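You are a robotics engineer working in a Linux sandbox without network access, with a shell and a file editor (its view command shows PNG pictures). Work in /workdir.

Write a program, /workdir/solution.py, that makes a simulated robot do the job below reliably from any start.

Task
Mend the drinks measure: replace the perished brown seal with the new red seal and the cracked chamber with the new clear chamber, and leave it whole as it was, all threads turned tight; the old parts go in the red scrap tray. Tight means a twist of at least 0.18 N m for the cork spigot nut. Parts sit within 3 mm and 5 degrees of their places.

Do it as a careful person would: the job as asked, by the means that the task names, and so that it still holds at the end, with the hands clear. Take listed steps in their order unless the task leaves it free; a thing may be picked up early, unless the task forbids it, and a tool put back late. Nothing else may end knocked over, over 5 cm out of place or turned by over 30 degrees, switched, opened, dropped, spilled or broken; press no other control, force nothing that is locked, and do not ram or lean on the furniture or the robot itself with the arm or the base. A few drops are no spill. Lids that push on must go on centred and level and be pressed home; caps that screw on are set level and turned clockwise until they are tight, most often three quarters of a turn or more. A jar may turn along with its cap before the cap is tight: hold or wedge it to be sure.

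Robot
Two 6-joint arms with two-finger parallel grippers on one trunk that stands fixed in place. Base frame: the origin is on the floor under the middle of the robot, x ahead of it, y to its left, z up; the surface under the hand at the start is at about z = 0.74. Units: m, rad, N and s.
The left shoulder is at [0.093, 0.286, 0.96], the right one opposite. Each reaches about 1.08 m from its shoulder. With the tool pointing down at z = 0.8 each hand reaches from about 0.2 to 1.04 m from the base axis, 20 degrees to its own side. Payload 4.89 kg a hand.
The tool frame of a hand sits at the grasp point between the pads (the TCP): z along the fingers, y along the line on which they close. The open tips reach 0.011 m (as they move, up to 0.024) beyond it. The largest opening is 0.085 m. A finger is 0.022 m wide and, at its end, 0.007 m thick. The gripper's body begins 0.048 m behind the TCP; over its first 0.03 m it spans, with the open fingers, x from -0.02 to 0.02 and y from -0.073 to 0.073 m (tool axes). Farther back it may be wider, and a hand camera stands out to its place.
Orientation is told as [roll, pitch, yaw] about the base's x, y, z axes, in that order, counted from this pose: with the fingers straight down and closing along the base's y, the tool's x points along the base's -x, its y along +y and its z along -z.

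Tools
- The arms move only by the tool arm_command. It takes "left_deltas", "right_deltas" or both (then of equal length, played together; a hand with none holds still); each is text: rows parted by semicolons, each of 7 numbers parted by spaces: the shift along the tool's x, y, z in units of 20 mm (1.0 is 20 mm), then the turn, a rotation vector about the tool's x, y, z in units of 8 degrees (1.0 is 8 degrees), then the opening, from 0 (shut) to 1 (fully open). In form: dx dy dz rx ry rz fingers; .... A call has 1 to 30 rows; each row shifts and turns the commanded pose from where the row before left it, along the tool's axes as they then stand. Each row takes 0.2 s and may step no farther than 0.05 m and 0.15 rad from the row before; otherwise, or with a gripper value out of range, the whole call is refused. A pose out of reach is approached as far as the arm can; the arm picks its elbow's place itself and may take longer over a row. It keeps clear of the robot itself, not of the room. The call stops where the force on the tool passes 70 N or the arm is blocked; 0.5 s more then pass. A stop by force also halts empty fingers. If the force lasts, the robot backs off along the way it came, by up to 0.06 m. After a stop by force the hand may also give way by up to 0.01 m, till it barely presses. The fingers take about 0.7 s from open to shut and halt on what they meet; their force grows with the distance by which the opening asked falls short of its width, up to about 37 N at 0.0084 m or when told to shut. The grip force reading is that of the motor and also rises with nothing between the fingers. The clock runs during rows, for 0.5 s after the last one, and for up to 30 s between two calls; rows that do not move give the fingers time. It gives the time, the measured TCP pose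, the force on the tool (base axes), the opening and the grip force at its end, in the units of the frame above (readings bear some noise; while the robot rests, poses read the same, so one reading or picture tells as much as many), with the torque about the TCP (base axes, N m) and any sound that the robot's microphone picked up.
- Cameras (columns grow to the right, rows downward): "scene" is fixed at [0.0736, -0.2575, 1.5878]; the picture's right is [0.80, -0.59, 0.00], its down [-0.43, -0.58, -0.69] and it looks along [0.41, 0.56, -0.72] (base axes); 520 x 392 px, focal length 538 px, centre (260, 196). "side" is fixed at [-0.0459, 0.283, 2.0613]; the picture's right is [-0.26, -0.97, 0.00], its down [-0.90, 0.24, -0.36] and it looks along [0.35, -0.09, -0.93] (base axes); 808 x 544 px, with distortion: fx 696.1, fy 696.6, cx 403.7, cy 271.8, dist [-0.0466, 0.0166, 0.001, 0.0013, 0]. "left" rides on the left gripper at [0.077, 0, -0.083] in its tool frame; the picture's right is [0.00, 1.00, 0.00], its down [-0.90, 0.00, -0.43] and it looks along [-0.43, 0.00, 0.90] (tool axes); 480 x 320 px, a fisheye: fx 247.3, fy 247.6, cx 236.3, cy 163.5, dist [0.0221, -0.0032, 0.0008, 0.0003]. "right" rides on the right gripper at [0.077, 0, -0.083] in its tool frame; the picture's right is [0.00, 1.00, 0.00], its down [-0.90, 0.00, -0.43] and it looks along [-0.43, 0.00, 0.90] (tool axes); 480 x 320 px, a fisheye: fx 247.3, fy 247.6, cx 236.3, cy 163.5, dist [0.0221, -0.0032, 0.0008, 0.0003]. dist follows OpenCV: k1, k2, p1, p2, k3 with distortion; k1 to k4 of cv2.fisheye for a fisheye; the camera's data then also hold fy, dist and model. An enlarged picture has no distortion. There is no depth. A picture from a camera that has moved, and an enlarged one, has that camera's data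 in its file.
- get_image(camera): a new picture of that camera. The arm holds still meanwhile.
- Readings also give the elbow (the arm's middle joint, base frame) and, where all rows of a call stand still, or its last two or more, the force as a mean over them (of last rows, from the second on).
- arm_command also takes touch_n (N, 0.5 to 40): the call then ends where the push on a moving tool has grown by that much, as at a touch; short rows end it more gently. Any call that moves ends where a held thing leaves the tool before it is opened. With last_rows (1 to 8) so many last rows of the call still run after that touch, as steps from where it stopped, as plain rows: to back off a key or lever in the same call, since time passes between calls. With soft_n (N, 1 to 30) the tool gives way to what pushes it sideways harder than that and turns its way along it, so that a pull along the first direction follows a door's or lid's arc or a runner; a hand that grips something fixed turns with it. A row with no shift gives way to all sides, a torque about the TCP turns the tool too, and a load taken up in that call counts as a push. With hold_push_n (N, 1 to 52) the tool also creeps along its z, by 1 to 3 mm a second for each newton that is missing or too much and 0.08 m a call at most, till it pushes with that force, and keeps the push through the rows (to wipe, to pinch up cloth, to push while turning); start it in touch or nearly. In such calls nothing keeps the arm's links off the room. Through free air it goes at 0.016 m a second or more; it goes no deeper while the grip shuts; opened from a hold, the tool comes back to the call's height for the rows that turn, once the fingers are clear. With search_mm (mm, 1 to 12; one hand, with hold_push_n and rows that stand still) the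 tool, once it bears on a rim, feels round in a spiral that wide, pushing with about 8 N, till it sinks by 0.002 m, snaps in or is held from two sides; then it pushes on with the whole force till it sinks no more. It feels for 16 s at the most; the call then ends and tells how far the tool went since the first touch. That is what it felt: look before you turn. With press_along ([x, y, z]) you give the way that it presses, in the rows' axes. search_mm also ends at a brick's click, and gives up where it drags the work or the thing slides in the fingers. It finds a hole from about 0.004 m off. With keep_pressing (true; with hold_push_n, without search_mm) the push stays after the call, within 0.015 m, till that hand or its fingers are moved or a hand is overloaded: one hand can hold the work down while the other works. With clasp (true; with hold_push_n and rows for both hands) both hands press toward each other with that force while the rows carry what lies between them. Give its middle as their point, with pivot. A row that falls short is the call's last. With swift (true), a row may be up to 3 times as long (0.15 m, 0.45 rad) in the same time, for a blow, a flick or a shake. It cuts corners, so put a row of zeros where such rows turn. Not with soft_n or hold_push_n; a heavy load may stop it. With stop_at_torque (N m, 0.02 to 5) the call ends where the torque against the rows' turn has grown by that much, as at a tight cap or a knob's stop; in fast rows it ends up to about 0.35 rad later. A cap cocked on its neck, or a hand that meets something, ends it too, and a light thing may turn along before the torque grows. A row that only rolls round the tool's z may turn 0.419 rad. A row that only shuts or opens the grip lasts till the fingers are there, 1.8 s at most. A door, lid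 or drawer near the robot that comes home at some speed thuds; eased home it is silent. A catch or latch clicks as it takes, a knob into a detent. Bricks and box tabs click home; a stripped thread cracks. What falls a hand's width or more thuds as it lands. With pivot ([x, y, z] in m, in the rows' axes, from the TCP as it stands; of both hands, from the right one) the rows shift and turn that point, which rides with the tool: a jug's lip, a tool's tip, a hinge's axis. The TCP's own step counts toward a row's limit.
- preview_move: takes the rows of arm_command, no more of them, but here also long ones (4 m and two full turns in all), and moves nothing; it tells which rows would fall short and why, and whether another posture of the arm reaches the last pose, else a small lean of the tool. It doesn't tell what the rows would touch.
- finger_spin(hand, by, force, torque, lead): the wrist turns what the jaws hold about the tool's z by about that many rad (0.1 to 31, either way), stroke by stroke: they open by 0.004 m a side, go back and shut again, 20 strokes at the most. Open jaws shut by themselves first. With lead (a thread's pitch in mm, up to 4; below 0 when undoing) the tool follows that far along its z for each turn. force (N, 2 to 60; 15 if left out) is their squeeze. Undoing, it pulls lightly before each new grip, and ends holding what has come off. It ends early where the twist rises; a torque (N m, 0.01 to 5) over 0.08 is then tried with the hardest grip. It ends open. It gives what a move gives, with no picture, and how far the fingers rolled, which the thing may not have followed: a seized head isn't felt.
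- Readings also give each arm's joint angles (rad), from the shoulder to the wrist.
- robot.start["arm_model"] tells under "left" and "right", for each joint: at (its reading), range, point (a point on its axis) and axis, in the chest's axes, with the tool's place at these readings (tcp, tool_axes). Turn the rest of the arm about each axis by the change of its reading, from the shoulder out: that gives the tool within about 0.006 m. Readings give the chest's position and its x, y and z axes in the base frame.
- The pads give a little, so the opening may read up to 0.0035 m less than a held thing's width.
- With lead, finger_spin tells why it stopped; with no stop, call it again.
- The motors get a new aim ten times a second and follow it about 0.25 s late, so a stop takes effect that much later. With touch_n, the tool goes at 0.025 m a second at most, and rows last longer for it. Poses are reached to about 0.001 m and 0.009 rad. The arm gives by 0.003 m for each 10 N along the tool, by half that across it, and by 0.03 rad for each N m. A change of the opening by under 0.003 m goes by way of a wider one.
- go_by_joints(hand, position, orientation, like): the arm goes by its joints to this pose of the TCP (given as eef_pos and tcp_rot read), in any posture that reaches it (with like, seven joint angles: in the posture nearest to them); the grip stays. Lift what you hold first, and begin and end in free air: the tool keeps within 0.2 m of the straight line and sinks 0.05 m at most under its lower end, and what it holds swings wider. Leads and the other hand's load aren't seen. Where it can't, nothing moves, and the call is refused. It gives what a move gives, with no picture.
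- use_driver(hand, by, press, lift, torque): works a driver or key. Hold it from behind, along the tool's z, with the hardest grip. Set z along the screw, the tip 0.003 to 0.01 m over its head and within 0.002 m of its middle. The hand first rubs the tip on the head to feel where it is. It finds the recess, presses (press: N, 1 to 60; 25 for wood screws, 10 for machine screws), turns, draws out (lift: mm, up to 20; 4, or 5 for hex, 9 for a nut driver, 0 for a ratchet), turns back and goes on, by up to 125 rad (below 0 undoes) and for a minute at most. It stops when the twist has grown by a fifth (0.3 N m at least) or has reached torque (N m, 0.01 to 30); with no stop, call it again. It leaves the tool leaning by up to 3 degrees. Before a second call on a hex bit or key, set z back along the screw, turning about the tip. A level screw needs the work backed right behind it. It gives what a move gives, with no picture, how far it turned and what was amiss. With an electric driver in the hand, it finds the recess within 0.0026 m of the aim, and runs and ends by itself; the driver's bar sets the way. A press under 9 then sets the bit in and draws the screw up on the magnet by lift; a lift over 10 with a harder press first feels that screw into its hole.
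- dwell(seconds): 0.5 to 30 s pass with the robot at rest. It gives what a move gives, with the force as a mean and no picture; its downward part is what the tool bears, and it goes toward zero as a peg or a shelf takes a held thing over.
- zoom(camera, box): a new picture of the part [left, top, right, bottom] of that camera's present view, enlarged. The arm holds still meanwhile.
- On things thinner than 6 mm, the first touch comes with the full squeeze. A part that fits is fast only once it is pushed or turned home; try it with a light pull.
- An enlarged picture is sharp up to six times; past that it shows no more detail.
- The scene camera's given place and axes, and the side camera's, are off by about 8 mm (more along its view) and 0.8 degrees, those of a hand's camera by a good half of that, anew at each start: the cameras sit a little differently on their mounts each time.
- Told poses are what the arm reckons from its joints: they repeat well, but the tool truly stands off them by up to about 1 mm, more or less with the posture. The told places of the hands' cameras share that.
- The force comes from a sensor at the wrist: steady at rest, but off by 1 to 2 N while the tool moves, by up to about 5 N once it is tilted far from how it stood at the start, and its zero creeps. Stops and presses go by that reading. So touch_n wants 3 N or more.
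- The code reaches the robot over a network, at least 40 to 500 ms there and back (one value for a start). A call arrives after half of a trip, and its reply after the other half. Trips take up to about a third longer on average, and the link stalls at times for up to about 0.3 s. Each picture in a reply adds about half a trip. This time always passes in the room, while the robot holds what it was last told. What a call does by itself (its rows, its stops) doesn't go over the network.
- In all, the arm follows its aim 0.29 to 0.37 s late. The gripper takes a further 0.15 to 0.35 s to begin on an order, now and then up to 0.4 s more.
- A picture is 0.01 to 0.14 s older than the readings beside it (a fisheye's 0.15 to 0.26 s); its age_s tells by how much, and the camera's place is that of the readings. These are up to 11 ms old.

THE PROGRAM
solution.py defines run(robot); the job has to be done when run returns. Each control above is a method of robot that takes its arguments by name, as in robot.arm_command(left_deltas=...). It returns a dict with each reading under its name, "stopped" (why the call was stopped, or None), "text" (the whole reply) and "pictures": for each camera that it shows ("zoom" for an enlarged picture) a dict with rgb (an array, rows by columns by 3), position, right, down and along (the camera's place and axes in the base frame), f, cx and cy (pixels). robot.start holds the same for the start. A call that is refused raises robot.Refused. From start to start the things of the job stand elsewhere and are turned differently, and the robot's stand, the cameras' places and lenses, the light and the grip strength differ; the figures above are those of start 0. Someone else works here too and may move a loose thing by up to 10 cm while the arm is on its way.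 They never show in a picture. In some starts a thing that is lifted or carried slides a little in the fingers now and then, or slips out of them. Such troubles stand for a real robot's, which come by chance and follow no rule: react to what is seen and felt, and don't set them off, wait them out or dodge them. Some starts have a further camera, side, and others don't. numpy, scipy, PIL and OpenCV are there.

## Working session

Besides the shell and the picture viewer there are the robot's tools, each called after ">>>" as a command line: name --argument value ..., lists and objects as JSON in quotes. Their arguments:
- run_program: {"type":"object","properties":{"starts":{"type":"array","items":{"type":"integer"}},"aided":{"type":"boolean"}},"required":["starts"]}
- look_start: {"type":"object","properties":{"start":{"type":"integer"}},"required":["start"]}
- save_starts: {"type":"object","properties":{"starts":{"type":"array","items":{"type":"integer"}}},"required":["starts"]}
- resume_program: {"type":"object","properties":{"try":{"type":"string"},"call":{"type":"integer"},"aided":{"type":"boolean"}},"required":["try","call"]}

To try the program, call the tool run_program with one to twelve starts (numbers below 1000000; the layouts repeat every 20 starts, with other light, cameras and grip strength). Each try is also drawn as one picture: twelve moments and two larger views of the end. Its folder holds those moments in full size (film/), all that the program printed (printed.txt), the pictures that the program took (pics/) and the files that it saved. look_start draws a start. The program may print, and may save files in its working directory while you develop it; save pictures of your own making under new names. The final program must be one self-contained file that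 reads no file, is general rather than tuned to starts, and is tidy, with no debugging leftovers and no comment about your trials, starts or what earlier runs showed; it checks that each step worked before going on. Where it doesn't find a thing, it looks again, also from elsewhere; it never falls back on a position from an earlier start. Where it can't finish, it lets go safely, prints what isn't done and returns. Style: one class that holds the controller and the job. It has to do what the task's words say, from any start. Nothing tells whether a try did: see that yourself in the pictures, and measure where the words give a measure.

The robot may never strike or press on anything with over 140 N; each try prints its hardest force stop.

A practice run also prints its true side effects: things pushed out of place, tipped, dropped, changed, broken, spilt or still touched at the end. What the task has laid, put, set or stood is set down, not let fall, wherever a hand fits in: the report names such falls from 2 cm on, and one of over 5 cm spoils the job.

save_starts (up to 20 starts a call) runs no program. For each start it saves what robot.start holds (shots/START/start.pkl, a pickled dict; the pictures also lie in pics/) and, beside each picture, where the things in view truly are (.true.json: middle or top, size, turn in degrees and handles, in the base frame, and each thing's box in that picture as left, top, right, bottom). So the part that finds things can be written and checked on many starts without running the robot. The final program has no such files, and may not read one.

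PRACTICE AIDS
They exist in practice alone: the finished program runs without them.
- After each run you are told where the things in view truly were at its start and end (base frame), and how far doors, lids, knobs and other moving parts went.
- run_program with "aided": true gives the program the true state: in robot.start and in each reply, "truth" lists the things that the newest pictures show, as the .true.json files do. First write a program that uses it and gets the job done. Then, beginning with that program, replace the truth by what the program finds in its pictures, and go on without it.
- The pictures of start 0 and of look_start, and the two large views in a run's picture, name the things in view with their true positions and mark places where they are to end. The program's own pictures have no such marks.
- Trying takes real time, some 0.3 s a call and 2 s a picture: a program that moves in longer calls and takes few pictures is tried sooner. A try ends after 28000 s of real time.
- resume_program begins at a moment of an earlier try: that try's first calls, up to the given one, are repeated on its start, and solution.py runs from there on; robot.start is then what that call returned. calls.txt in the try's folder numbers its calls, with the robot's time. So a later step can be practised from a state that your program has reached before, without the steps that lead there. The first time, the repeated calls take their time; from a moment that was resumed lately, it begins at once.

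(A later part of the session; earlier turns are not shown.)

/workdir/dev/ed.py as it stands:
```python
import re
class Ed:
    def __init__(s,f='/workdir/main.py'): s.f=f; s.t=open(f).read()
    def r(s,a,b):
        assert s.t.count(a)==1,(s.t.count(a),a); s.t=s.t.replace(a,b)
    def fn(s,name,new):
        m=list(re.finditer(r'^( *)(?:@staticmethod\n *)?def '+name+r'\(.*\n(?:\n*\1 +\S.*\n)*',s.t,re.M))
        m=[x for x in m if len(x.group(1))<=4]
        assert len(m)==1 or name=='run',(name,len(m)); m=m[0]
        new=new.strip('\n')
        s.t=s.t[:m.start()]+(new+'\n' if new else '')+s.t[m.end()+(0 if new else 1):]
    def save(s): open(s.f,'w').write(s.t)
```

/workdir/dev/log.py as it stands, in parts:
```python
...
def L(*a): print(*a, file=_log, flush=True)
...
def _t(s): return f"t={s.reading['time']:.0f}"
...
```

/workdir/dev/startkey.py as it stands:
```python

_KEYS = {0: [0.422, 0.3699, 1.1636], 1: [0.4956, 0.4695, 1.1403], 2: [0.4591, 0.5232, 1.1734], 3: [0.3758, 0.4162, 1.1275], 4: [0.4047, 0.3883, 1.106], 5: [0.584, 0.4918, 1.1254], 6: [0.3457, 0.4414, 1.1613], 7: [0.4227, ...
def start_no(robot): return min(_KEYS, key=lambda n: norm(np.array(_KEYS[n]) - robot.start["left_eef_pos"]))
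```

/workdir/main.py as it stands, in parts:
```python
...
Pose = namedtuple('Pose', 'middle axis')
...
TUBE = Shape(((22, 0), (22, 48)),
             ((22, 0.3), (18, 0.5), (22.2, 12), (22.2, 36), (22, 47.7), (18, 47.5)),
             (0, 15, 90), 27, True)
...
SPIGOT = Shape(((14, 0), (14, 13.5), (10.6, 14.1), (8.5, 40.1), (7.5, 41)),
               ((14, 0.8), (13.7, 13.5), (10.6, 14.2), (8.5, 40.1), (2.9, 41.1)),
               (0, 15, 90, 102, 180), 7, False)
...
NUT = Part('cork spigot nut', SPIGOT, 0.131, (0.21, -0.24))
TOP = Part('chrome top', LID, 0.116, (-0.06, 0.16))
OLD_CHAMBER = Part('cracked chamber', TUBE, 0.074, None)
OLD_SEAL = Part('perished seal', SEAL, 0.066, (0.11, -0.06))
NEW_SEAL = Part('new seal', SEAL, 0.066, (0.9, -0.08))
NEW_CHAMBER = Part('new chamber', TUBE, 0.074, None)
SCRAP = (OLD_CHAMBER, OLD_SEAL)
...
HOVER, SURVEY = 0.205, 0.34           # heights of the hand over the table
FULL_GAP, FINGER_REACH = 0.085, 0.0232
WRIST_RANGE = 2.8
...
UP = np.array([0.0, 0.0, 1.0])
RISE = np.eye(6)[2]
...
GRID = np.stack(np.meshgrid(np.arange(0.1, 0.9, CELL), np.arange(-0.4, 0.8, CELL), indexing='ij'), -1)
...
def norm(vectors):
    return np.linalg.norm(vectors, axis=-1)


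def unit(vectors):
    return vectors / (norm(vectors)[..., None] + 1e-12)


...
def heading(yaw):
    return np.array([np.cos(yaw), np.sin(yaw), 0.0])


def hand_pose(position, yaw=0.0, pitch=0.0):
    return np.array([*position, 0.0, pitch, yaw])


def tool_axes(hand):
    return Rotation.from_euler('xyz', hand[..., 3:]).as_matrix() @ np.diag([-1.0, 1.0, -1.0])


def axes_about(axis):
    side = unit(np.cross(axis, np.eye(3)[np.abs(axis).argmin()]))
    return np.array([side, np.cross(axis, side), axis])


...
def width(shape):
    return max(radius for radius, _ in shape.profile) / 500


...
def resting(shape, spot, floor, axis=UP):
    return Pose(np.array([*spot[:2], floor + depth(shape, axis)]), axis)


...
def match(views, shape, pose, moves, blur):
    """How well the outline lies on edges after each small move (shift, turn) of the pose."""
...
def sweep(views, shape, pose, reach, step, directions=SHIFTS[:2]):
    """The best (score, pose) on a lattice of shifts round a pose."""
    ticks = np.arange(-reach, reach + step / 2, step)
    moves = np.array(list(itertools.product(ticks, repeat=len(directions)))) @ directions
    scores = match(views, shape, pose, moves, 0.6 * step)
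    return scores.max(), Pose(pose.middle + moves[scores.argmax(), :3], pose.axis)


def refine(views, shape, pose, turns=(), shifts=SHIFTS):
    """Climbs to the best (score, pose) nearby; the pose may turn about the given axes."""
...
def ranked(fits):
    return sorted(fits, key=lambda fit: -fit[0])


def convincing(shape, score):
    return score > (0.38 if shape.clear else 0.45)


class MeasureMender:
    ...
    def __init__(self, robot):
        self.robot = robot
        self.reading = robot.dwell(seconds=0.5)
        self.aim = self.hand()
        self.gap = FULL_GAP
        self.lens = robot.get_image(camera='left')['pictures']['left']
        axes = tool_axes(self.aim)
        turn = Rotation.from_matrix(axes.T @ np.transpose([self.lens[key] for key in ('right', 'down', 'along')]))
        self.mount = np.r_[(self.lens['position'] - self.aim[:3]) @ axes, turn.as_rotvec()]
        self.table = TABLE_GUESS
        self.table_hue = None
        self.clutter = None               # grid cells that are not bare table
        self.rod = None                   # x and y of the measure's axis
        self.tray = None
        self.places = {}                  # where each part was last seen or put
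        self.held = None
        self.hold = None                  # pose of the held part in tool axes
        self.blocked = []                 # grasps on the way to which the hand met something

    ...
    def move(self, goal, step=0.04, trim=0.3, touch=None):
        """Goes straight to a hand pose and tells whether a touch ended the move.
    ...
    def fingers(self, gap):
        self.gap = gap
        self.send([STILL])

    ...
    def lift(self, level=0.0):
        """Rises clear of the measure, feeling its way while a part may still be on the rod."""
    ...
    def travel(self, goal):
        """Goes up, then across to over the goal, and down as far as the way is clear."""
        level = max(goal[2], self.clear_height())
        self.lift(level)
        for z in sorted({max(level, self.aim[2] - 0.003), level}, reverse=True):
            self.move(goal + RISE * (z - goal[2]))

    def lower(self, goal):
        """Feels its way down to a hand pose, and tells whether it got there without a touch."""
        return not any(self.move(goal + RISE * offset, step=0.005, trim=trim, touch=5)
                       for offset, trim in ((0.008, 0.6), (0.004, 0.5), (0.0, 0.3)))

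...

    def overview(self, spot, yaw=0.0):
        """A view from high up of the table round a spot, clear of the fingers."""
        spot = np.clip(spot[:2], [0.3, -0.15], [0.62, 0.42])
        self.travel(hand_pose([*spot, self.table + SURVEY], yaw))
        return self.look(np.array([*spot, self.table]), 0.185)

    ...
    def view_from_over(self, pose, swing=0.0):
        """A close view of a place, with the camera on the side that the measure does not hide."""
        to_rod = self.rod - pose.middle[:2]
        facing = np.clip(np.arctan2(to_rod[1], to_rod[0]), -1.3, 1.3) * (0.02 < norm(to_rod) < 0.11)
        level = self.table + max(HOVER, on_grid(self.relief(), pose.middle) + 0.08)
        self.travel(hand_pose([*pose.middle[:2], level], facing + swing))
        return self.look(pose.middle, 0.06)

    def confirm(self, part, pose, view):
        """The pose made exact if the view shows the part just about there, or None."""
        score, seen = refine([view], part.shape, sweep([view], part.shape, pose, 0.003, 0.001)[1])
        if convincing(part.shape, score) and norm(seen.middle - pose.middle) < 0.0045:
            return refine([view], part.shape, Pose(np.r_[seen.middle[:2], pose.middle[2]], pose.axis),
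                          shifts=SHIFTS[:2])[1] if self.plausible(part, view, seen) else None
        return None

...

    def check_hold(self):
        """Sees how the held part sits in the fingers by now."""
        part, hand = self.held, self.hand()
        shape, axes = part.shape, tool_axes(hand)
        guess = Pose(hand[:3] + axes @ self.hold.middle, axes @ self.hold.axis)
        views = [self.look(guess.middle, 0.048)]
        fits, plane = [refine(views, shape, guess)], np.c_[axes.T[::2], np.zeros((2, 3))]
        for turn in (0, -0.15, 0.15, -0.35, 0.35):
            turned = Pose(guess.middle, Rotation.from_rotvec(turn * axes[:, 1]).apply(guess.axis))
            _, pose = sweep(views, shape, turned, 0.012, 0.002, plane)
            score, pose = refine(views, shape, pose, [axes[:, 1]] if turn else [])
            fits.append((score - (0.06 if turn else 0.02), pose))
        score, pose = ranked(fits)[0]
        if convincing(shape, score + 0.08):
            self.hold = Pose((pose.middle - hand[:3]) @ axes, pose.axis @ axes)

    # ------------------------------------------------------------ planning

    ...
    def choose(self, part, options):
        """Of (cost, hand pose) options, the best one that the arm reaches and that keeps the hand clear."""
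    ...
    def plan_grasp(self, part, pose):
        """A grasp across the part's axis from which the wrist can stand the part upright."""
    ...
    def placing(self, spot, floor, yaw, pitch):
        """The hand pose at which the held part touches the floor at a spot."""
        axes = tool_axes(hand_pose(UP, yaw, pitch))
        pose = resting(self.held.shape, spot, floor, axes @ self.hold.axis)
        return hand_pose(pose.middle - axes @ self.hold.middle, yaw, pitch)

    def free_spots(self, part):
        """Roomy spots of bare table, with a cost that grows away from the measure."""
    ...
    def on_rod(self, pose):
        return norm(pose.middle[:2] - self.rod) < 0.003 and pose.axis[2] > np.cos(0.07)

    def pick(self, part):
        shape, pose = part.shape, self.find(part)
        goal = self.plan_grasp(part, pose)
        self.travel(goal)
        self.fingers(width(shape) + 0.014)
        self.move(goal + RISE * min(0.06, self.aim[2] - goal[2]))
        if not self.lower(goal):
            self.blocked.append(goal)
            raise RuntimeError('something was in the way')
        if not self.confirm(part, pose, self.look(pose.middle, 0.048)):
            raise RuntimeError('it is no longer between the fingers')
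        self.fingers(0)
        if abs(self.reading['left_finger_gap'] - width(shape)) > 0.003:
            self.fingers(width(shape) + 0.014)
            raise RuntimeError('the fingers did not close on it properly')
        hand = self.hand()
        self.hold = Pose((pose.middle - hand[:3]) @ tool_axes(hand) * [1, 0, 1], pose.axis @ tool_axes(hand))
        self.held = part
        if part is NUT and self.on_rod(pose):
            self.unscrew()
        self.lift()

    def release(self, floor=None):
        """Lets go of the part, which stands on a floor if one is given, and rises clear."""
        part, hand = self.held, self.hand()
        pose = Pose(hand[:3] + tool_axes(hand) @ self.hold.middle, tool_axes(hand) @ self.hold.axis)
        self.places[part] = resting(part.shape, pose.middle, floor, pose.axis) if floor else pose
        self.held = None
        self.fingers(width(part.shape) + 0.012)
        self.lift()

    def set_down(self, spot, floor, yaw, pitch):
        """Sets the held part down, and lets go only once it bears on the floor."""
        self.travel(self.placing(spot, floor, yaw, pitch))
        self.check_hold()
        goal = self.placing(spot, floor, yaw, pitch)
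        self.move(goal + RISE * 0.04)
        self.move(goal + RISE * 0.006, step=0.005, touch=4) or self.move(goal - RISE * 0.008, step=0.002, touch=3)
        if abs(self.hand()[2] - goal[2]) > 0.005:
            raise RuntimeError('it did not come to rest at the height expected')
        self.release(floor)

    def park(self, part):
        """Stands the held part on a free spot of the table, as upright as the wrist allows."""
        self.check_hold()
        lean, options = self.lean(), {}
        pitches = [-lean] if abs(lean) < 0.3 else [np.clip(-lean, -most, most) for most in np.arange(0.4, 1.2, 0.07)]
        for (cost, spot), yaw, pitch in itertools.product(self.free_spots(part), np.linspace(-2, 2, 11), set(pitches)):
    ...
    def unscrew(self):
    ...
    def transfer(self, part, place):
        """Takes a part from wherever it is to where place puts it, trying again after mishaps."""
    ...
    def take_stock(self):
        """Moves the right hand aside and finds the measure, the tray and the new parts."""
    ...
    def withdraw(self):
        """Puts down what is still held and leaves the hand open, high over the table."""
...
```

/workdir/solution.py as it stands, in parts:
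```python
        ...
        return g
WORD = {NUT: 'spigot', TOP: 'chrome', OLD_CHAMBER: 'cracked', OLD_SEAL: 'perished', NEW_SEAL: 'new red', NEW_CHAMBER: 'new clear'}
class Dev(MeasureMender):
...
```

View /workdir/dev/t.jpg

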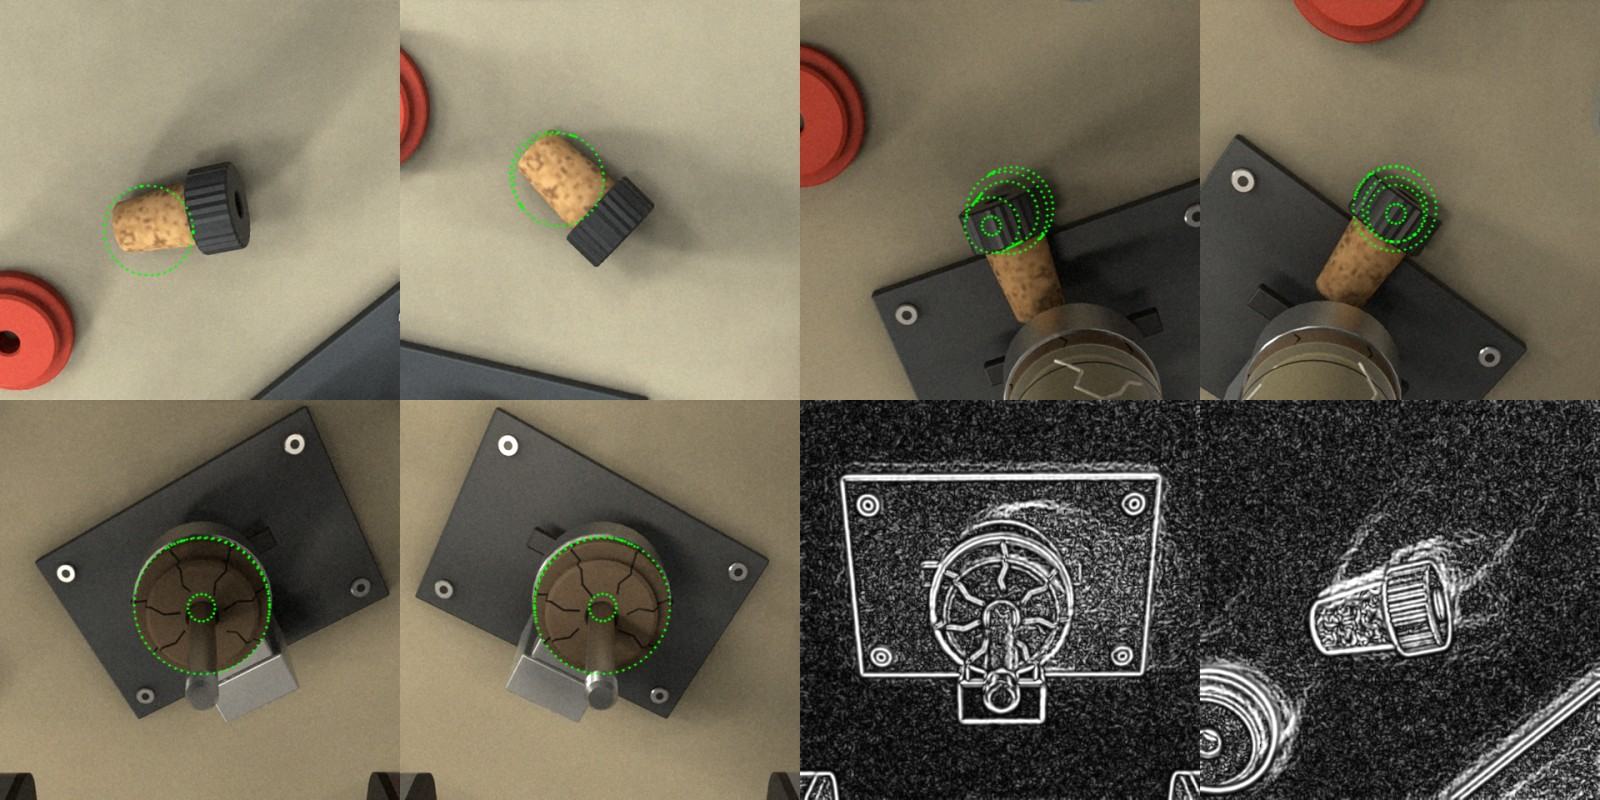

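```bash
cd /workdir; cat > /tmp/e3.py <<'EOF'
import sys; sys.path.insert(0,'/workdir/dev')
from ed import Ed
e=Ed()
e.fn('check_hold','''
    def check_hold(self):
        """Sees how the held part sits in the fingers by now; it may have slid or swivelled."""
        hand = self.hand()
        shape, axes = self.held.shape, tool_axes(hand)
        guess = Pose(hand[:3] + axes @ self.hold.middle, axes @ self.hold.axis)
        views = [self.look(guess.middle, 0.048)]
        fits, plane = [refine(views, shape, guess)], np.c_[axes.T[::2], np.zeros((2, 3))]
        for turn in np.radians(np.arange(-90, 91, 10)):
            turned = Pose(guess.middle, Rotation.from_rotvec(turn * axes[:, 1]).apply(guess.axis))
            _, pose = sweep(views, shape, turned, 0.014, 0.002, plane)
            score, pose = refine(views, shape, pose, [axes[:, 1]] if turn else [])
            fits.append((score - (0.06 + 0.1 * abs(turn) if turn else 0.02), pose))
        score, pose = ranked(fits)[0]
        if score > FAINT:
            self.hold = Pose((pose.middle - hand[:3]) @ axes, pose.axis @ axes)
''')
e.r('''FULL_GAP, FINGER_REACH''','''FAINT = 0.3                           # outline score that will do where a part is expected
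FULL_GAP, FINGER_REACH''')
e.r('''        if convincing(part.shape, score) and norm(seen.middle - pose.middle) < 0.0045:''','''        if score > FAINT and norm(seen.middle - pose.middle) < 0.0045:''')
e.fn('pick','''
    def pick(self, part):
        shape, pose = part.shape, self.find(part)
        goal = self.plan_grasp(part, pose)
        self.travel(goal)
        self.fingers(width(shape) + 0.014)
        self.move(goal + RISE * min(0.06, self.aim[2] - goal[2]))
        self.failed.append(goal)
        if not self.lower(goal):
            raise RuntimeError('something was in the way')
        if len(self.failed) < 3 and not self.confirm(part, pose, self.look(pose.middle, 0.048)):
            raise RuntimeError('it is no longer between the fingers')
        self.fingers(0)
        if abs(self.reading['left_finger_gap'] - width(shape)) > 0.003:
            self.fingers(width(shape) + 0.014)
            raise RuntimeError('the fingers did not close on it properly')
        self.failed.pop()
        hand = self.hand()
        self.hold = Pose((pose.middle - hand[:3]) @ tool_axes(hand) * [1, 0, 1], pose.axis @ tool_axes(hand))
        self.held = part
        outward = pose.middle[:2] - self.rod
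        if part is NUT and self.on_rod(pose):
            self.unscrew()
        elif norm(outward) < 0.055 and pose.middle[2] < self.table + 0.045:
            # The measure overhangs its plate.
            self.move(self.aim + RISE * 0.004)
            self.move(self.aim + np.r_[0.06 * unit(outward) - outward, 0, 0, 0, 0], step=0.005, touch=8)
        self.lift()
''')
e.t=e.t.replace('self.blocked','self.failed')
e.r("# grasps on the way to which the hand met something","# hand poses at which the present step has failed")
e.fn('set_down','''
    def set_down(self, spot, floor, yaw, pitch):
        """Sets the held part down, and lets go only once it bears on something."""
        self.travel(self.placing(spot, floor, yaw, pitch))
        self.check_hold()
        goal = self.placing(spot, floor, yaw, pitch)
        self.move(goal + RISE * 0.04)
        if not self.move(goal + RISE * 0.006, step=0.005, touch=4):
            self.move(goal - RISE * 0.025, step=0.002, touch=3)
        early = self.hand()[2] - goal[2]
        if early > 0.005 and not self.failed:
            self.failed.append(goal)
            self.clutter |= norm(GRID - spot) < 0.025
            raise RuntimeError('something was under it')
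        self.release(floor if abs(early) < 0.005 else None)
''')
e.save()
EOF
python3 /tmp/e3.py; python3 -c "import main"
cat > dev/exp_gym.py <<'EOF'

class Proxy:
    def __init__(s, r): s.r = r; s.truth = []; s.start = r.start; s.Refused = r.Refused; s.nz = 0
    def __getattr__(s, name):
        f = getattr(s.r, name)
        def g(**k):
            r = f(**k)
            if name == 'zoom': s.nz += 1
            if r.get('truth'): s.truth = r['truth']
            return r
        return g
WORD = {NUT: 'spigot', TOP: 'chrome', OLD_CHAMBER: 'cracked', OLD_SEAL: 'perished', NEW_SEAL: 'new red', NEW_CHAMBER: 'new clear'}
class Dev(MeasureMender):
    def __init__(self, robot):
        self.rec = []; self.tag = ('', None)
        super().__init__(Proxy(robot))
        self.rng = np.random.default_rng(start_no(robot) + SEED)
    def true(self, part):
        return next((t for t in self.robot.truth if WORD[part] in t['name']), None)
    def look(self, point, half):
        v = super().look(point, half)
        self.rec.append(dict(z=self.robot.nz - 1, t=self.reading['time'], hand=v['hand'], tag=self.tag[0], part=self.tag[1] and self.tag[1].name, half=half, point=np.array(point),
                             truth=self.robot.truth, held=self.held and self.held.name, hold=self.hold and tuple(self.hold), places={p.name: tuple(q) for p, q in self.places.items()}))
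        return v
    def check_hold(self):
        self.tag = ('hold', self.held); super().check_hold(); t = self.true(self.held)
        if t: L('   true hold', ((np.array(t['centre']) - self.hand()[:3]) @ tool_axes(self.hand())).round(4), 'tilt', t['tilt'], 'est tilt', np.degrees(np.arccos((tool_axes(self.hand()) @ self.hold.axis)[2])).round())
    def find(self, part):
        if not self.gym: self.tag = ('normal', part); return super().find(part)
        self.tag = ('overview', part); self.overview(self.places[part].middle); t = self.true(part)
        if not t:
            self.robot.get_image(camera='scene'); t = self.true(part)
        if not t: raise LookupError('lost ' + part.name)
        c = np.array(t['centre'])
        if c[2] < 0.7 or c[0] < 0.22 or c[0] > 0.72 or c[1] < -0.1 or c[1] > 0.6: raise LookupError(f'gone {part.name} {c}')
        guess = resting(part.shape, c + self.rng.uniform(-0.008, 0.008, 3), self.table)
        self.tag = ('inspect', part); vs = [self.view_from_over(guess, s) for s in (-0.5, 0.5)]
        t = self.true(part) or t; c = np.array(t['centre']); tilt = np.radians(t['tilt'])
        fits = [(match(vs, part.shape, Pose(c, a), np.zeros((1, 6)), 0.0006)[0], Pose(c, a)) for a in [np.cos(tilt) * UP + np.sin(tilt) * heading(y) for y in np.radians(np.arange(0, 360, 3))]]
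        s, pose = refine(vs, part.shape, ranked(fits)[0][1], axes_about(ranked(fits)[0][1].axis)[:2] if 2 < t['tilt'] < 178 else ())
        if norm(pose.middle - c) > 0.003: pose = ranked(fits)[0][1]
        if part.shape.clear and pose.axis[2] < 0: pose = Pose(pose.middle, -pose.axis)
        self.rec[-1]['pose'] = tuple(pose)
        L(_t(self), 'TRUE', part.name, c, 'tilt', t['tilt'], 'fit', pose.middle, pose.axis.round(2), round(float(s), 2))
        self.places[part] = pose; self.tag = ('fingers', part)
        return pose
    gym = False
    def toss(self, part):
        mode = self.rng.choice(['drop', 'drop', 'topple'] if part.shape in (TUBE, SPIGOT) else ['drop', 'spin'])
        if mode == 'topple':
            opts = {}
            for (c, spot), yaw in itertools.product(self.free_spots(part), np.linspace(-2, 2, 11)):
                opts[tuple(self.placing(spot, self.table + 0.008, yaw, 1.05))] = c + self.rng.uniform(0, 2)
            goal = self.choose(part, [(c, np.array(h)) for h, c in opts.items()])
            self.travel(goal); self.move(goal)
        else:
            spot = self.rod + self.rng.uniform(0.0, 0.13) * heading(self.rng.uniform(1.2, 4.4))[:2]
            if part in SCRAP and self.rng.random() < 0.5: spot = self.tray.middle + self.rng.uniform(-0.05, 0.05, 2)
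            self.travel(hand_pose([*spot, 0], 0.0, self.rng.uniform(-0.25, 0.25) if mode == 'drop' else -0.7))
        self.places[part] = resting(part.shape, self.aim, self.table); self.held = None
        self.fingers(0.07); self.robot.dwell(seconds=3); L(_t(self), 'TOSSED', part.name, mode)
    def stand(self, part):
        self.park(part)
        if self.find(part).axis[2] < 0.99: raise RuntimeError('not upright')
    def run(self):
        try:
            self.take_stock()
            self.transfer(NUT, self.put_aside); self.transfer(TOP, self.put_aside)
            self.transfer(OLD_CHAMBER, self.scrap); self.transfer(OLD_SEAL, self.scrap)
            self.gym = True
            for part in ORDER:
                if part not in self.places: continue
                try:
                    self.transfer(part, self.toss)
                    self.transfer(part, self.scrap if part in SCRAP else self.stand)
                    L(_t(self), 'RECOVERED', part.name)
                except (RuntimeError, LookupError) as e:
                    L(_t(self), 'FAILED', part.name, e); print('FAILED', part.name, e); self.withdraw(); del self.places[part]
        finally:
            pickle.dump(self.rec, open('rec.pkl', 'wb'))
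EOF
cat > /tmp/scen.py <<'EOF'
SEED = 0
ORDER = [NUT, NEW_CHAMBER, TOP, NEW_SEAL, OLD_CHAMBER, OLD_SEAL, NUT, NEW_CHAMBER, NUT, NEW_CHAMBER]
EOF
cat main.py dev/log.py dev/startkey.py dev/exp_gym.py /tmp/scen.py > solution.py; python3 -c "
import ast;ast.parse(open('solution.py').read())"
```

```text
(no output)
```

>>> run_program --starts '[4,9,12,15,16,19]' --aided true

```text
start 4: the program ran to its end; ended at 1605 s after 911 calls; force stops 0; side effects: dm chamber old was dropped, not set down; dm seal old was dropped, not set down; picture: runs/017_start4/film.png
truly, at the start (base frame, m): new red seal middle [0.326, 0.158, 0.747], turned -62.0 degrees; new clear chamber middle [0.445, 0.027, 0.764], turned -134.0 degrees; chrome chamber top middle [0.452, 0.16, 0.863], turned -90.0 degrees; cork spigot nut middle [0.452, 0.16, 0.891], turned -90.0 degrees; perished brown seal middle [0.452, 0.16, 0.813], turned -90.0 degrees; cracked chamber middle [0.452, 0.16, 0.838], turned -90.0 degrees; red scrap tray top [0.419, 0.351, 0.744], turned -70.0 degrees; red scrap tray middle [0.419, 0.351, 0.752], turned -70.0 degrees; measure leaflet middle [0.711, 0.138, 0.873], turned -88.0 degrees; black thumb nut middle [0.402, -0.1, 0.747], turned -90.0 degrees; yellow cup peg middle [0.302, -0.113, 0.774], turned -90.0 degrees; black thumb nut middle [0.402, -0.152, 0.747], turned -90.0 degrees; yellow cup peg middle [0.302, -0.145, 0.774], turned -90.0 degrees; blue trolley deck middle [0.507, -0.18, 0.752], turned -93.0 degrees; yellow cup peg middle [0.302, -0.177, 0.774], turned -90.0 degrees; black thumb nut middle [0.402, -0.204, 0.747], turned -90.0 degrees
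truly, at the end (base frame, m): new red seal middle [0.516, 0.008, 0.747], turned 121.0 degrees; new clear chamber middle [0.358, 0.098, 0.764], turned -102.0 degrees; chrome chamber top middle [0.273, 0.118, 0.747], turned -78.0 degrees; cork spigot nut middle [0.353, 0.194, 0.76], turned 45.0 degrees; perished brown seal middle [0.58, 0.354, 0.751], turned 30.0 degrees; cracked chamber middle [0.515, 0.349, 0.768], turned -89.0 degrees; red scrap tray top [0.537, 0.332, 0.744], turned -91.0 degrees; yellow cup peg middle [0.302, -0.113, 0.774], turned -90.0 degrees; black thumb nut middle [0.402, -0.1, 0.747], turned -90.0 degrees; yellow cup peg middle [0.302, -0.145, 0.774], turned -90.0 degrees; small wooden peg block middle [0.302, -0.145, 0.747], turned -90.0 degrees; black thumb nut middle [0.402, -0.152, 0.747], turned -90.0 degrees; yellow cup peg middle [0.302, -0.177, 0.774], turned -90.0 degrees; red scrap tray middle [0.537, 0.332, 0.752], turned -91.0 degrees; black thumb nut middle [0.402, -0.204, 0.747], turned -90.0 degrees; blue trolley deck middle [0.507, -0.18, 0.752], turned -93.0 degrees
new seal: the arm fell short
new seal: the arm fell short
new seal: the arm fell short
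new seal: the arm fell short
new seal: the arm fell short
new seal: the arm fell short
new seal: the arm fell short
new seal: the arm fell short
FAILED new seal the new seal could not be moved
withdrawing: the arm fell short
withdrawing: the arm fell short
withdrawing: the arm fell short
perished seal: it slipped out of the fingers
perished seal: something was in the way
perished seal: something was in the way
perished seal: something was in the way
perished seal: something was in the way
perished seal: something was in the way
perished seal: something was in the way
perished seal: something was in the way
perished seal: the arm was stopped (stopped in row 16 (left hand): the arm was blocked; the commanded pose is now the measured one)
FAILED perished seal the perished seal could not be moved
cork spigot nut: something was in the way
cork spigot nut: something was in the way
sim 1604.0 real 2137 cpu 57

start 9: the program ran to its end; ended at 1273 s after 757 calls; force stops 0; side effects: none; picture: runs/017_start9/film.png
truly, at the start (base frame, m): new red seal middle [0.47, -0.033, 0.747], turned 170.0 degrees; new clear chamber middle [0.559, 0.034, 0.764], turned 147.0 degrees; chrome chamber top middle [0.502, 0.16, 0.863], turned -90.0 degrees; cork spigot nut middle [0.502, 0.16, 0.891], turned -90.0 degrees; perished brown seal middle [0.502, 0.16, 0.813], turned -90.0 degrees; cracked chamber middle [0.502, 0.16, 0.838], turned -90.0 degrees; red scrap tray top [0.505, 0.322, 0.744], turned -65.0 degrees; red scrap tray middle [0.505, 0.322, 0.752], turned -65.0 degrees; yellow cup peg middle [0.352, -0.113, 0.774], turned -90.0 degrees; black thumb nut middle [0.452, -0.1, 0.747], turned -90.0 degrees; yellow cup peg middle [0.352, -0.145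, 0.774], turned -90.0 degrees; black thumb nut middle [0.452, -0.152, 0.747], turned -90.0 degrees; yellow cup peg middle [0.352, -0.177, 0.774], turned -90.0 degrees; small wooden peg block middle [0.352, -0.145, 0.747], turned -90.0 degrees; blue trolley deck middle [0.557, -0.18, 0.752], turned -93.0 degrees; black thumb nut middle [0.452, -0.204, 0.747], turned -90.0 degrees
truly, at the end (base frame, m): new red seal middle [0.335, 0.142, 0.747], turned -129.0 degrees; new clear chamber middle [0.383, 0.248, 0.764], turned -92.0 degrees; chrome chamber top middle [0.407, 0.095, 0.747], turned -114.0 degrees; cork spigot nut middle [0.413, 0.178, 0.76], turned -121.0 degrees; perished brown seal middle [0.48, 0.312, 0.751], turned 126.0 degrees; cracked chamber middle [0.535, 0.345, 0.766], turned -111.0 degrees; red scrap tray top [0.505, 0.322, 0.744], turned -65.0 degrees; red scrap tray middle [0.505, 0.322, 0.752], turned -65.0 degrees; black axle plate middle [0.472, -0.395, 0.768], turned -90.0 degrees; black thumb nut middle [0.452, -0.256, 0.747], turned -90.0 degrees; black thumb nut middle [0.452, -0.204, 0.747], turned -90.0 degrees; cork cup pad middle [0.352, -0.27, 0.748], turned -90.0 degrees; yellow cup peg middle [0.352, -0.177, 0.774], turned -90.0 degrees; yellow cup peg middle [0.352, -0.113, 0.774], turned -90.0 degrees; black thumb nut middle [0.452, -0.1, 0.747], turned -90.0 degrees; yellow cup peg middle [0.352, -0.145, 0.774], turned -90.0 degrees
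sim 1272.9 real 1688 cpu 49

start 12: the program ran to its end; ended at 1821 s after 924 calls; force stops 0; side effects: none; picture: runs/017_start12/film.png
truly, at the start (base frame, m): new red seal middle [0.289, 0.082, 0.747], turned -139.0 degrees; new clear chamber middle [0.381, 0.059, 0.764], turned 147.0 degrees; chrome chamber top middle [0.452, 0.16, 0.863], turned -90.0 degrees; cork spigot nut middle [0.452, 0.16, 0.891], turned -90.0 degrees; perished brown seal middle [0.452, 0.16, 0.813], turned -90.0 degrees; cracked chamber middle [0.452, 0.16, 0.838], turned -90.0 degrees; red scrap tray top [0.442, 0.353, 0.744], turned -74.0 degrees; black thumb nut middle [0.402, -0.1, 0.747], turned -90.0 degrees; yellow cup peg middle [0.302, -0.113, 0.774], turned -90.0 degrees; black thumb nut middle [0.402, -0.152, 0.747], turned -90.0 degrees; yellow cup peg middle [0.302, -0.145, 0.774], turned -90.0 degrees; blue trolley deck middle [0.507, -0.18, 0.752], turned -93.0 degrees; yellow cup peg middle [0.302, -0.177, 0.774], turned -90.0 degrees; measure leaflet middle [0.67, 0.221, 0.873], turned -86.0 degrees; black thumb nut middle [0.402, -0.204, 0.747], turned -90.0 degrees
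truly, at the end (base frame, m): new red seal middle [0.452, 0.031, 0.747], turned 130.0 degrees; new clear chamber middle [0.355, 0.13, 0.764], turned -149.0 degrees; chrome chamber top middle [0.345, 0.225, 0.747], turned -95.0 degrees; cork spigot nut middle [0.282, 0.152, 0.76], turned 3.0 degrees; perished brown seal middle [0.407, 0.341, 0.751], turned -61.0 degrees; cracked chamber middle [0.473, 0.361, 0.766], turned -72.0 degrees; red scrap tray top [0.444, 0.352, 0.744], turned -72.0 degrees; yellow cup peg middle [0.302, -0.113, 0.774], turned -90.0 degrees; black thumb nut middle [0.402, -0.1, 0.747], turned -90.0 degrees; red scrap tray middle [0.444, 0.352, 0.752], turned -72.0 degrees; yellow cup peg middle [0.302, -0.145, 0.774], turned -90.0 degrees; small wooden peg block middle [0.302, -0.145, 0.747], turned -90.0 degrees; black thumb nut middle [0.402, -0.152, 0.747], turned -90.0 degrees; yellow cup peg middle [0.302, -0.177, 0.774], turned -90.0 degrees; measure leaflet middle [0.714, 0.215, 0.873], turned -75.0 degrees; black thumb nut middle [0.402, -0.204, 0.747], turned -90.0 degrees
cork spigot nut: not upright
chrome top: the arm fell short
perished seal: something was in the way
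perished seal: something was in the way
perished seal: something was in the way
new chamber: it is no longer between the fingers
new chamber: it is no longer between the fingers
sim 1820.0 real 2317 cpu 59

start 15: the program ran to its end; ended at 1466 s after 737 calls; force stops 0; side effects: none; picture: runs/017_start15/film.png
truly, at the start (base frame, m): new red seal middle [0.383, 0.018, 0.747], turned 84.0 degrees; new clear chamber middle [0.578, 0.085, 0.764], turned -10.0 degrees; chrome chamber top middle [0.502, 0.16, 0.863], turned -90.0 degrees; cork spigot nut middle [0.502, 0.16, 0.891], turned -90.0 degrees; perished brown seal middle [0.502, 0.16, 0.813], turned -90.0 degrees; cracked chamber middle [0.502, 0.16, 0.838], turned -90.0 degrees; red scrap tray top [0.432, 0.349, 0.744], turned -107.0 degrees; yellow cup peg middle [0.352, -0.113, 0.774], turned -90.0 degrees; yellow cup peg middle [0.352, -0.145, 0.774], turned -90.0 degrees; black thumb nut middle [0.452, -0.1, 0.747], turned -90.0 degrees; yellow cup peg middle [0.352, -0.177, 0.774], turned -90.0 degrees; black thumb nut middle [0.452, -0.152, 0.747], turned -90.0 degrees; red scrap tray middle [0.432, 0.349, 0.752], turned -107.0 degrees; blue trolley deck middle [0.557, -0.18, 0.752], turned -93.0 degrees; black thumb nut middle [0.452, -0.204, 0.747], turned -90.0 degrees; small wooden peg block middle [0.352, -0.145, 0.747], turned -90.0 degrees
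truly, at the end (base frame, m): new red seal middle [0.411, 0.062, 0.747], turned -178.0 degrees; new clear chamber middle [0.402, 0.16, 0.764], turned 79.0 degrees; chrome chamber top middle [0.489, 0.026, 0.747], turned -163.0 degrees; cork spigot nut middle [0.537, 0.39, 0.752], turned 141.0 degrees; perished brown seal middle [0.459, 0.341, 0.751], turned 135.0 degrees; cracked chamber middle [0.402, 0.36, 0.766], turned -107.0 degrees; red scrap tray top [0.43, 0.349, 0.744], turned -107.0 degrees; red scrap tray middle [0.43, 0.349, 0.752], turned -107.0 degrees; yellow cup peg middle [0.352, -0.113, 0.774], turned -90.0 degrees; black thumb nut middle [0.452, -0.1, 0.747], turned -90.0 degrees; yellow cup peg middle [0.352, -0.145, 0.774], turned -90.0 degrees; black axle plate middle [0.472, -0.395, 0.768], turned -90.0 degrees; small wooden peg block middle [0.352, -0.145, 0.747], turned -90.0 degrees; black thumb nut middle [0.452, -0.152, 0.747], turned -90.0 degrees; black thumb nut middle [0.452, -0.256, 0.747], turned -90.0 degrees; yellow cup peg middle [0.352, -0.177, 0.774], turned -90.0 degrees
cork spigot nut: something was in the way
cork spigot nut: something was in the way
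cork spigot nut: something was in the way
cork spigot nut: something was in the way
cork spigot nut: something was in the way
cork spigot nut: something was in the way
cork spigot nut: the arm was stopped (stopped in row 6 (left hand): the arm was blocked (forearm on something outside); the commanded pose is now the measured one)
cork spigot nut: the arm was stopped (stopped in row 4 (left hand): the arm was blocked; the commanded pose is now the measured one)
FAILED cork spigot nut the cork spigot nut could not be moved
chrome top: it is no longer between the fingers
sim 1465.0 real 1835 cpu 44

start 16: the program ran to its end; ended at 2044 s after 1058 calls; force stops 0; side effects: dm seal old was dropped, not set down; picture: runs/017_start16/film.png
truly, at the start (base frame, m): new red seal middle [0.394, -0.001, 0.747], turned 123.0 degrees; new clear chamber middle [0.522, 0.032, 0.764], turned -87.0 degrees; chrome chamber top middle [0.502, 0.16, 0.863], turned -90.0 degrees; cork spigot nut middle [0.502, 0.16, 0.891], turned -90.0 degrees; perished brown seal middle [0.502, 0.16, 0.813], turned -90.0 degrees; cracked chamber middle [0.502, 0.16, 0.838], turned -90.0 degrees; red scrap tray top [0.383, 0.156, 0.744], turned 170.0 degrees; yellow cup peg middle [0.352, -0.113, 0.774], turned -90.0 degrees; yellow cup peg middle [0.352, -0.145, 0.774], turned -90.0 degrees; black thumb nut middle [0.452, -0.1, 0.747], turned -90.0 degrees; yellow cup peg middle [0.352, -0.177, 0.774], turned -90.0 degrees; black thumb nut middle [0.452, -0.152, 0.747], turned -90.0 degrees; blue trolley deck middle [0.557, -0.18, 0.752], turned -93.0 degrees; black thumb nut middle [0.452, -0.204, 0.747], turned -90.0 degrees; small wooden peg block middle [0.352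, -0.145, 0.747], turned -90.0 degrees; black thumb nut middle [0.452, -0.256, 0.747], turned -90.0 degrees
truly, at the end (base frame, m): new red seal middle [0.413, 0.214, 0.764], turned 124.0 degrees; new clear chamber middle [0.476, 0.032, 0.764], turned 100.0 degrees; chrome chamber top middle [0.555, 0.283, 0.747], turned -85.0 degrees; cork spigot nut middle [0.403, 0.168, 0.756], turned -120.0 degrees; perished brown seal middle [0.467, 0.174, 0.752], turned -138.0 degrees; cracked chamber middle [0.376, 0.123, 0.768], turned -67.0 degrees; red scrap tray top [0.382, 0.156, 0.744], turned 171.0 degrees; black thumb nut middle [0.452, -0.1, 0.747], turned -90.0 degrees; yellow cup peg middle [0.352, -0.113, 0.774], turned -90.0 degrees; red scrap tray middle [0.382, 0.156, 0.752], turned 171.0 degrees; black thumb nut middle [0.452, -0.152, 0.747], turned -90.0 degrees; yellow cup peg middle [0.352, -0.145, 0.774], turned -90.0 degrees; small wooden peg block middle [0.352, -0.145, 0.747], turned -90.0 degrees; yellow cup peg middle [0.352, -0.177, 0.774], turned -90.0 degrees; blue trolley deck middle [0.557, -0.18, 0.752], turned -93.0 degrees; black thumb nut middle [0.452, -0.204, 0.747], turned -90.0 degrees
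new chamber: the arm was stopped (stopped in row 3 (left hand): the arm was blocked (forearm on something outside); the commanded pose is now the measured one)
new chamber: the arm was stopped (stopped in row 3 (left hand): the arm was blocked (forearm on something outside); the commanded pose is now the measured one)
new seal: something was in the way
new seal: something was in the way
new seal: something was in the way
new seal: something was in the way
new seal: something was in the way
new seal: something was in the way
new seal: something was in the way
new seal: something was in the way
FAILED new seal the new seal could not be moved
perished seal: something was in the way
perished seal: something was in the way
perished seal: something was in the way
perished seal: something was in the way
perished seal: something was in the way
perished seal: something was in the way
perished seal: something was in the way
perished seal: something was in the way
perished seal: something was in the way
FAILED perished seal the perished seal could not be moved
cork spigot nut: something was in the way
cork spigot nut: something was in the way
cork spigot nut: something was in the way
cork spigot nut: something was in the way
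cork spigot nut: something was in the way
cork spigot nut: something was in the way
cork spigot nut: something was in the way
cork spigot nut: something was in the way
FAILED cork spigot nut the cork spigot nut could not be moved
new chamber: the arm was stopped (stopped in row 12 (left hand): the arm was blocked (forearm on something outside); the commanded pose is now the measured one)
new chamber: the arm was stopped (stopped in row 12 (left hand): the arm was blocked (forearm on something outside); the commanded pose is now the measured one)
sim 2043.0 real 2584 cpu 61

start 19: the program ran to its end; ended at 1539 s after 924 calls; force stops 0; side effects: dm seal old was dropped, not set down; picture: runs/017_start19/film.png
truly, at the start (base frame, m): new red seal middle [0.565, -0.018, 0.747], turned -171.0 degrees; new clear chamber middle [0.446, 0.032, 0.764], turned 79.0 degrees; chrome chamber top middle [0.502, 0.16, 0.863], turned -90.0 degrees; cork spigot nut middle [0.502, 0.16, 0.891], turned -90.0 degrees; perished brown seal middle [0.502, 0.16, 0.813], turned -90.0 degrees; cracked chamber middle [0.502, 0.16, 0.838], turned -90.0 degrees; red scrap tray top [0.465, 0.37, 0.744], turned -121.0 degrees; yellow cup peg middle [0.352, -0.113, 0.774], turned -90.0 degrees; yellow cup peg middle [0.352, -0.145, 0.774], turned -90.0 degrees; black thumb nut middle [0.452, -0.1, 0.747], turned -90.0 degrees; yellow cup peg middle [0.352, -0.177, 0.774], turned -90.0 degrees; red scrap tray middle [0.465, 0.37, 0.752], turned -121.0 degrees; black thumb nut middle [0.452, -0.152, 0.747], turned -90.0 degrees; blue trolley deck middle [0.557, -0.18, 0.752], turned -93.0 degrees; black thumb nut middle [0.452, -0.204, 0.747], turned -90.0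 degrees; small wooden peg block middle [0.352, -0.145, 0.747], turned -90.0 degrees
truly, at the end (base frame, m): new red seal middle [0.417, 0.048, 0.747], turned 146.0 degrees; new clear chamber middle [0.444, 0.128, 0.762], turned 153.0 degrees; chrome chamber top middle [0.406, 0.225, 0.747], turned -10.0 degrees; cork spigot nut middle [0.442, 0.291, 0.752], turned -137.0 degrees; perished brown seal middle [0.464, 0.165, 0.752], turned -61.0 degrees; cracked chamber middle [0.438, 0.381, 0.766], turned -121.0 degrees; red scrap tray top [0.465, 0.369, 0.744], turned -121.0 degrees; red scrap tray middle [0.465, 0.369, 0.752], turned -121.0 degrees; black axle plate middle [0.472, -0.395, 0.768], turned -90.0 degrees; black thumb nut middle [0.452, -0.256, 0.747], turned -90.0 degrees; cork cup pad middle [0.352, -0.27, 0.748], turned -90.0 degrees
new chamber: something was in the way
new chamber: something was in the way
new chamber: something was in the way
new chamber: something was in the way
new chamber: something was in the way
new chamber: something was in the way
new chamber: something was in the way
new chamber: something was in the way
FAILED new chamber the new chamber could not be moved
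chrome top: it is no longer between the fingers
chrome top: it is no longer between the fingers
new seal: it is no longer between the fingers
new seal: not upright
new seal: it is no longer between the fingers
perished seal: something was in the way
perished seal: something was in the way
perished seal: something was in the way
perished seal: something was in the way
perished seal: something was in the way
perished seal: something was in the way
perished seal: something was in the way
perished seal: something was in the way
FAILED perished seal the perished seal could not be moved
cork spigot nut: something was in the way
cork spigot nut: something was in the way
cork spigot nut: something was in the way
cork spigot nut: something was in the way
cork spigot nut: something was in the way
cork spigot nut: something was in the way
cork spigot nut: something was in the way
cork spigot nut: something was in the way
FAILED cork spigot nut the cork spigot nut could not be moved
sim 1539.0 real 1968 cpu 53
```

```bash
cd /workdir; for r in 4 9 12 15 16 19; do echo "== $r"; awk '/TOSSED/{t=$3" "$4" "$5" "$6; g=1; n=0; next} g&&/TRUE/{ if(n==0) {sub(/ fit.*/,""); printf "%s", $0}; n++ } /RECOVERED/{print "  -> ok", n; g=0} /FAILED/{print "  -> FAILED", n; g=0}' runs/017_start$r/log.txt | cut -c1-120; done
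```

```text
== 4
t=418 TRUE cork spigot nut [0.333 0.056 0.752] tilt 102  -> ok 2
t=517 TRUE new chamber [0.455 0.165 0.83 ] tilt 0  -> ok 2
t=612 TRUE chrome top [0.405 0.174 0.751] tilt 170  -> ok 2
t=715 TRUE new seal [0.398 0.145 0.747] tilt 180  -> FAILED 1
t=825 TRUE cracked chamber [0.479 0.259 0.764] tilt 0  -> ok 2
t=968 TRUE perished seal [0.58  0.353 0.751] tilt 180  -> FAILED 8
t=1212 TRUE cork spigot nut [0.472 0.241 0.752] tilt 102  -> ok 4
t=1367 TRUE new chamber [0.41  0.261 0.764] tilt 0  -> ok 2
t=1460 TRUE cork spigot nut [0.352 0.233 0.752] tilt 102  -> ok 2
t=1560 TRUE new chamber [0.396 0.235 0.764] tilt 0  -> ok 2
== 9
t=394 TRUE cork spigot nut [0.368 0.168 0.752] tilt 102  -> ok 2
t=498 TRUE new chamber [0.386 0.237 0.762] tilt 90  -> ok 2
t=590 TRUE chrome top [0.466 0.057 0.747] tilt 0  -> ok 2
t=677 TRUE new seal [0.525 0.238 0.75 ] tilt 9  -> ok 2
t=776 TRUE cracked chamber [0.518 0.312 0.772] tilt 72  -> ok 2
t=873 TRUE perished seal [0.492 0.097 0.753] tilt 154  -> ok 2
t=963 TRUE cork spigot nut [0.353 0.204 0.76 ] tilt 0  -> ok 2
t=1055 TRUE new chamber [0.392 0.258 0.762] tilt 90  -> ok 2
t=1144 TRUE cork spigot nut [0.446 0.123 0.76 ] tilt 0  -> ok 2
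t=1230 TRUE new chamber [0.508 0.161 0.83 ] tilt 180  -> ok 2
== 12
t=460 TRUE cork spigot nut [0.399 0.263 0.76 ] tilt 180  -> ok 4
t=640 TRUE new chamber [0.383 0.068 0.764] tilt 0  -> ok 2
t=746 TRUE chrome top [0.552 0.256 0.754] tilt 162  -> ok 3
t=918 TRUE new seal [0.391 0.244 0.747] tilt 0  -> ok 2
t=1042 TRUE cracked chamber [0.292 0.123 0.762] tilt 90  -> ok 2
t=1161 TRUE perished seal [0.537 0.352 0.76 ] tilt 48  -> ok 5
t=1351 TRUE cork spigot nut [0.32  0.157 0.752] tilt 102  -> ok 2
t=1468 TRUE new chamber [0.395 0.25  0.762] tilt 90  -> ok 4
t=1644 TRUE cork spigot nut [0.393 0.21  0.752] tilt 102  -> ok 2
t=1762 TRUE new chamber [0.363 0.077 0.762] tilt 90  -> ok 2
== 15
t=454 TRUE cork spigot nut [0.53  0.387 0.752] tilt 102  -> FAILED 7
t=686 TRUE new chamber [0.519 0.247 0.764] tilt 0  -> ok 2
t=790 TRUE chrome top [0.409 0.219 0.747] tilt 180  -> ok 3
t=939 TRUE new seal [0.419 0.099 0.747] tilt 0  -> ok 2
t=1065 TRUE cracked chamber [0.342 0.09  0.762] tilt 90  -> ok 2
t=1184 TRUE perished seal [0.359 0.15  0.747] tilt 180  -> ok 2
t=1298 TRUE new chamber [0.369 0.12  0.762] tilt 90  -> ok 2
t=1412 TRUE new chamber [0.496 0.243 0.762] tilt 90  -> ok 2
== 16
t=455 TRUE cork spigot nut [0.481 0.237 0.752] tilt 102  -> ok 2
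t=560 TRUE new chamber [0.634 0.087 0.762] tilt 90  -> ok 4
t=720 TRUE chrome top [0.437 0.067 0.76 ] tilt 59  -> ok 2
t=828 TRUE new seal [0.415 0.214 0.764] tilt 46  -> FAILED 8
t=1108 TRUE cracked chamber [0.431 0.277 0.764] tilt 0  -> ok 2
t=1255 TRUE perished seal [0.468 0.174 0.753] tilt 166  -> FAILED 8
t=1550 TRUE cork spigot nut [0.409 0.18  0.756] tilt 102  -> FAILED 8
t=1837 TRUE new chamber [0.431 0.298 0.762] tilt 90  -> ok 2
t=1992 TRUE new chamber [0.67  0.236 0.762] tilt 90  -> ok 2
== 19
t=385 TRUE cork spigot nut [0.37  0.136 0.752] tilt 102  -> ok 2
t=475 TRUE new chamber [0.44  0.134 0.762] tilt 90  -> FAILED 8
t=690 TRUE chrome top [0.398 0.157 0.754] tilt 26  -> ok 4
t=830 TRUE new seal [0.546 0.286 0.747] tilt 180  -> ok 6
t=1035 TRUE cracked chamber [0.622 0.414 0.762] tilt 90  -> ok 2
t=1132 TRUE perished seal [0.463 0.163 0.751] tilt 164  -> FAILED 8
t=1356 TRUE cork spigot nut [0.442 0.291 0.752] tilt 102  -> FAILED 8
```

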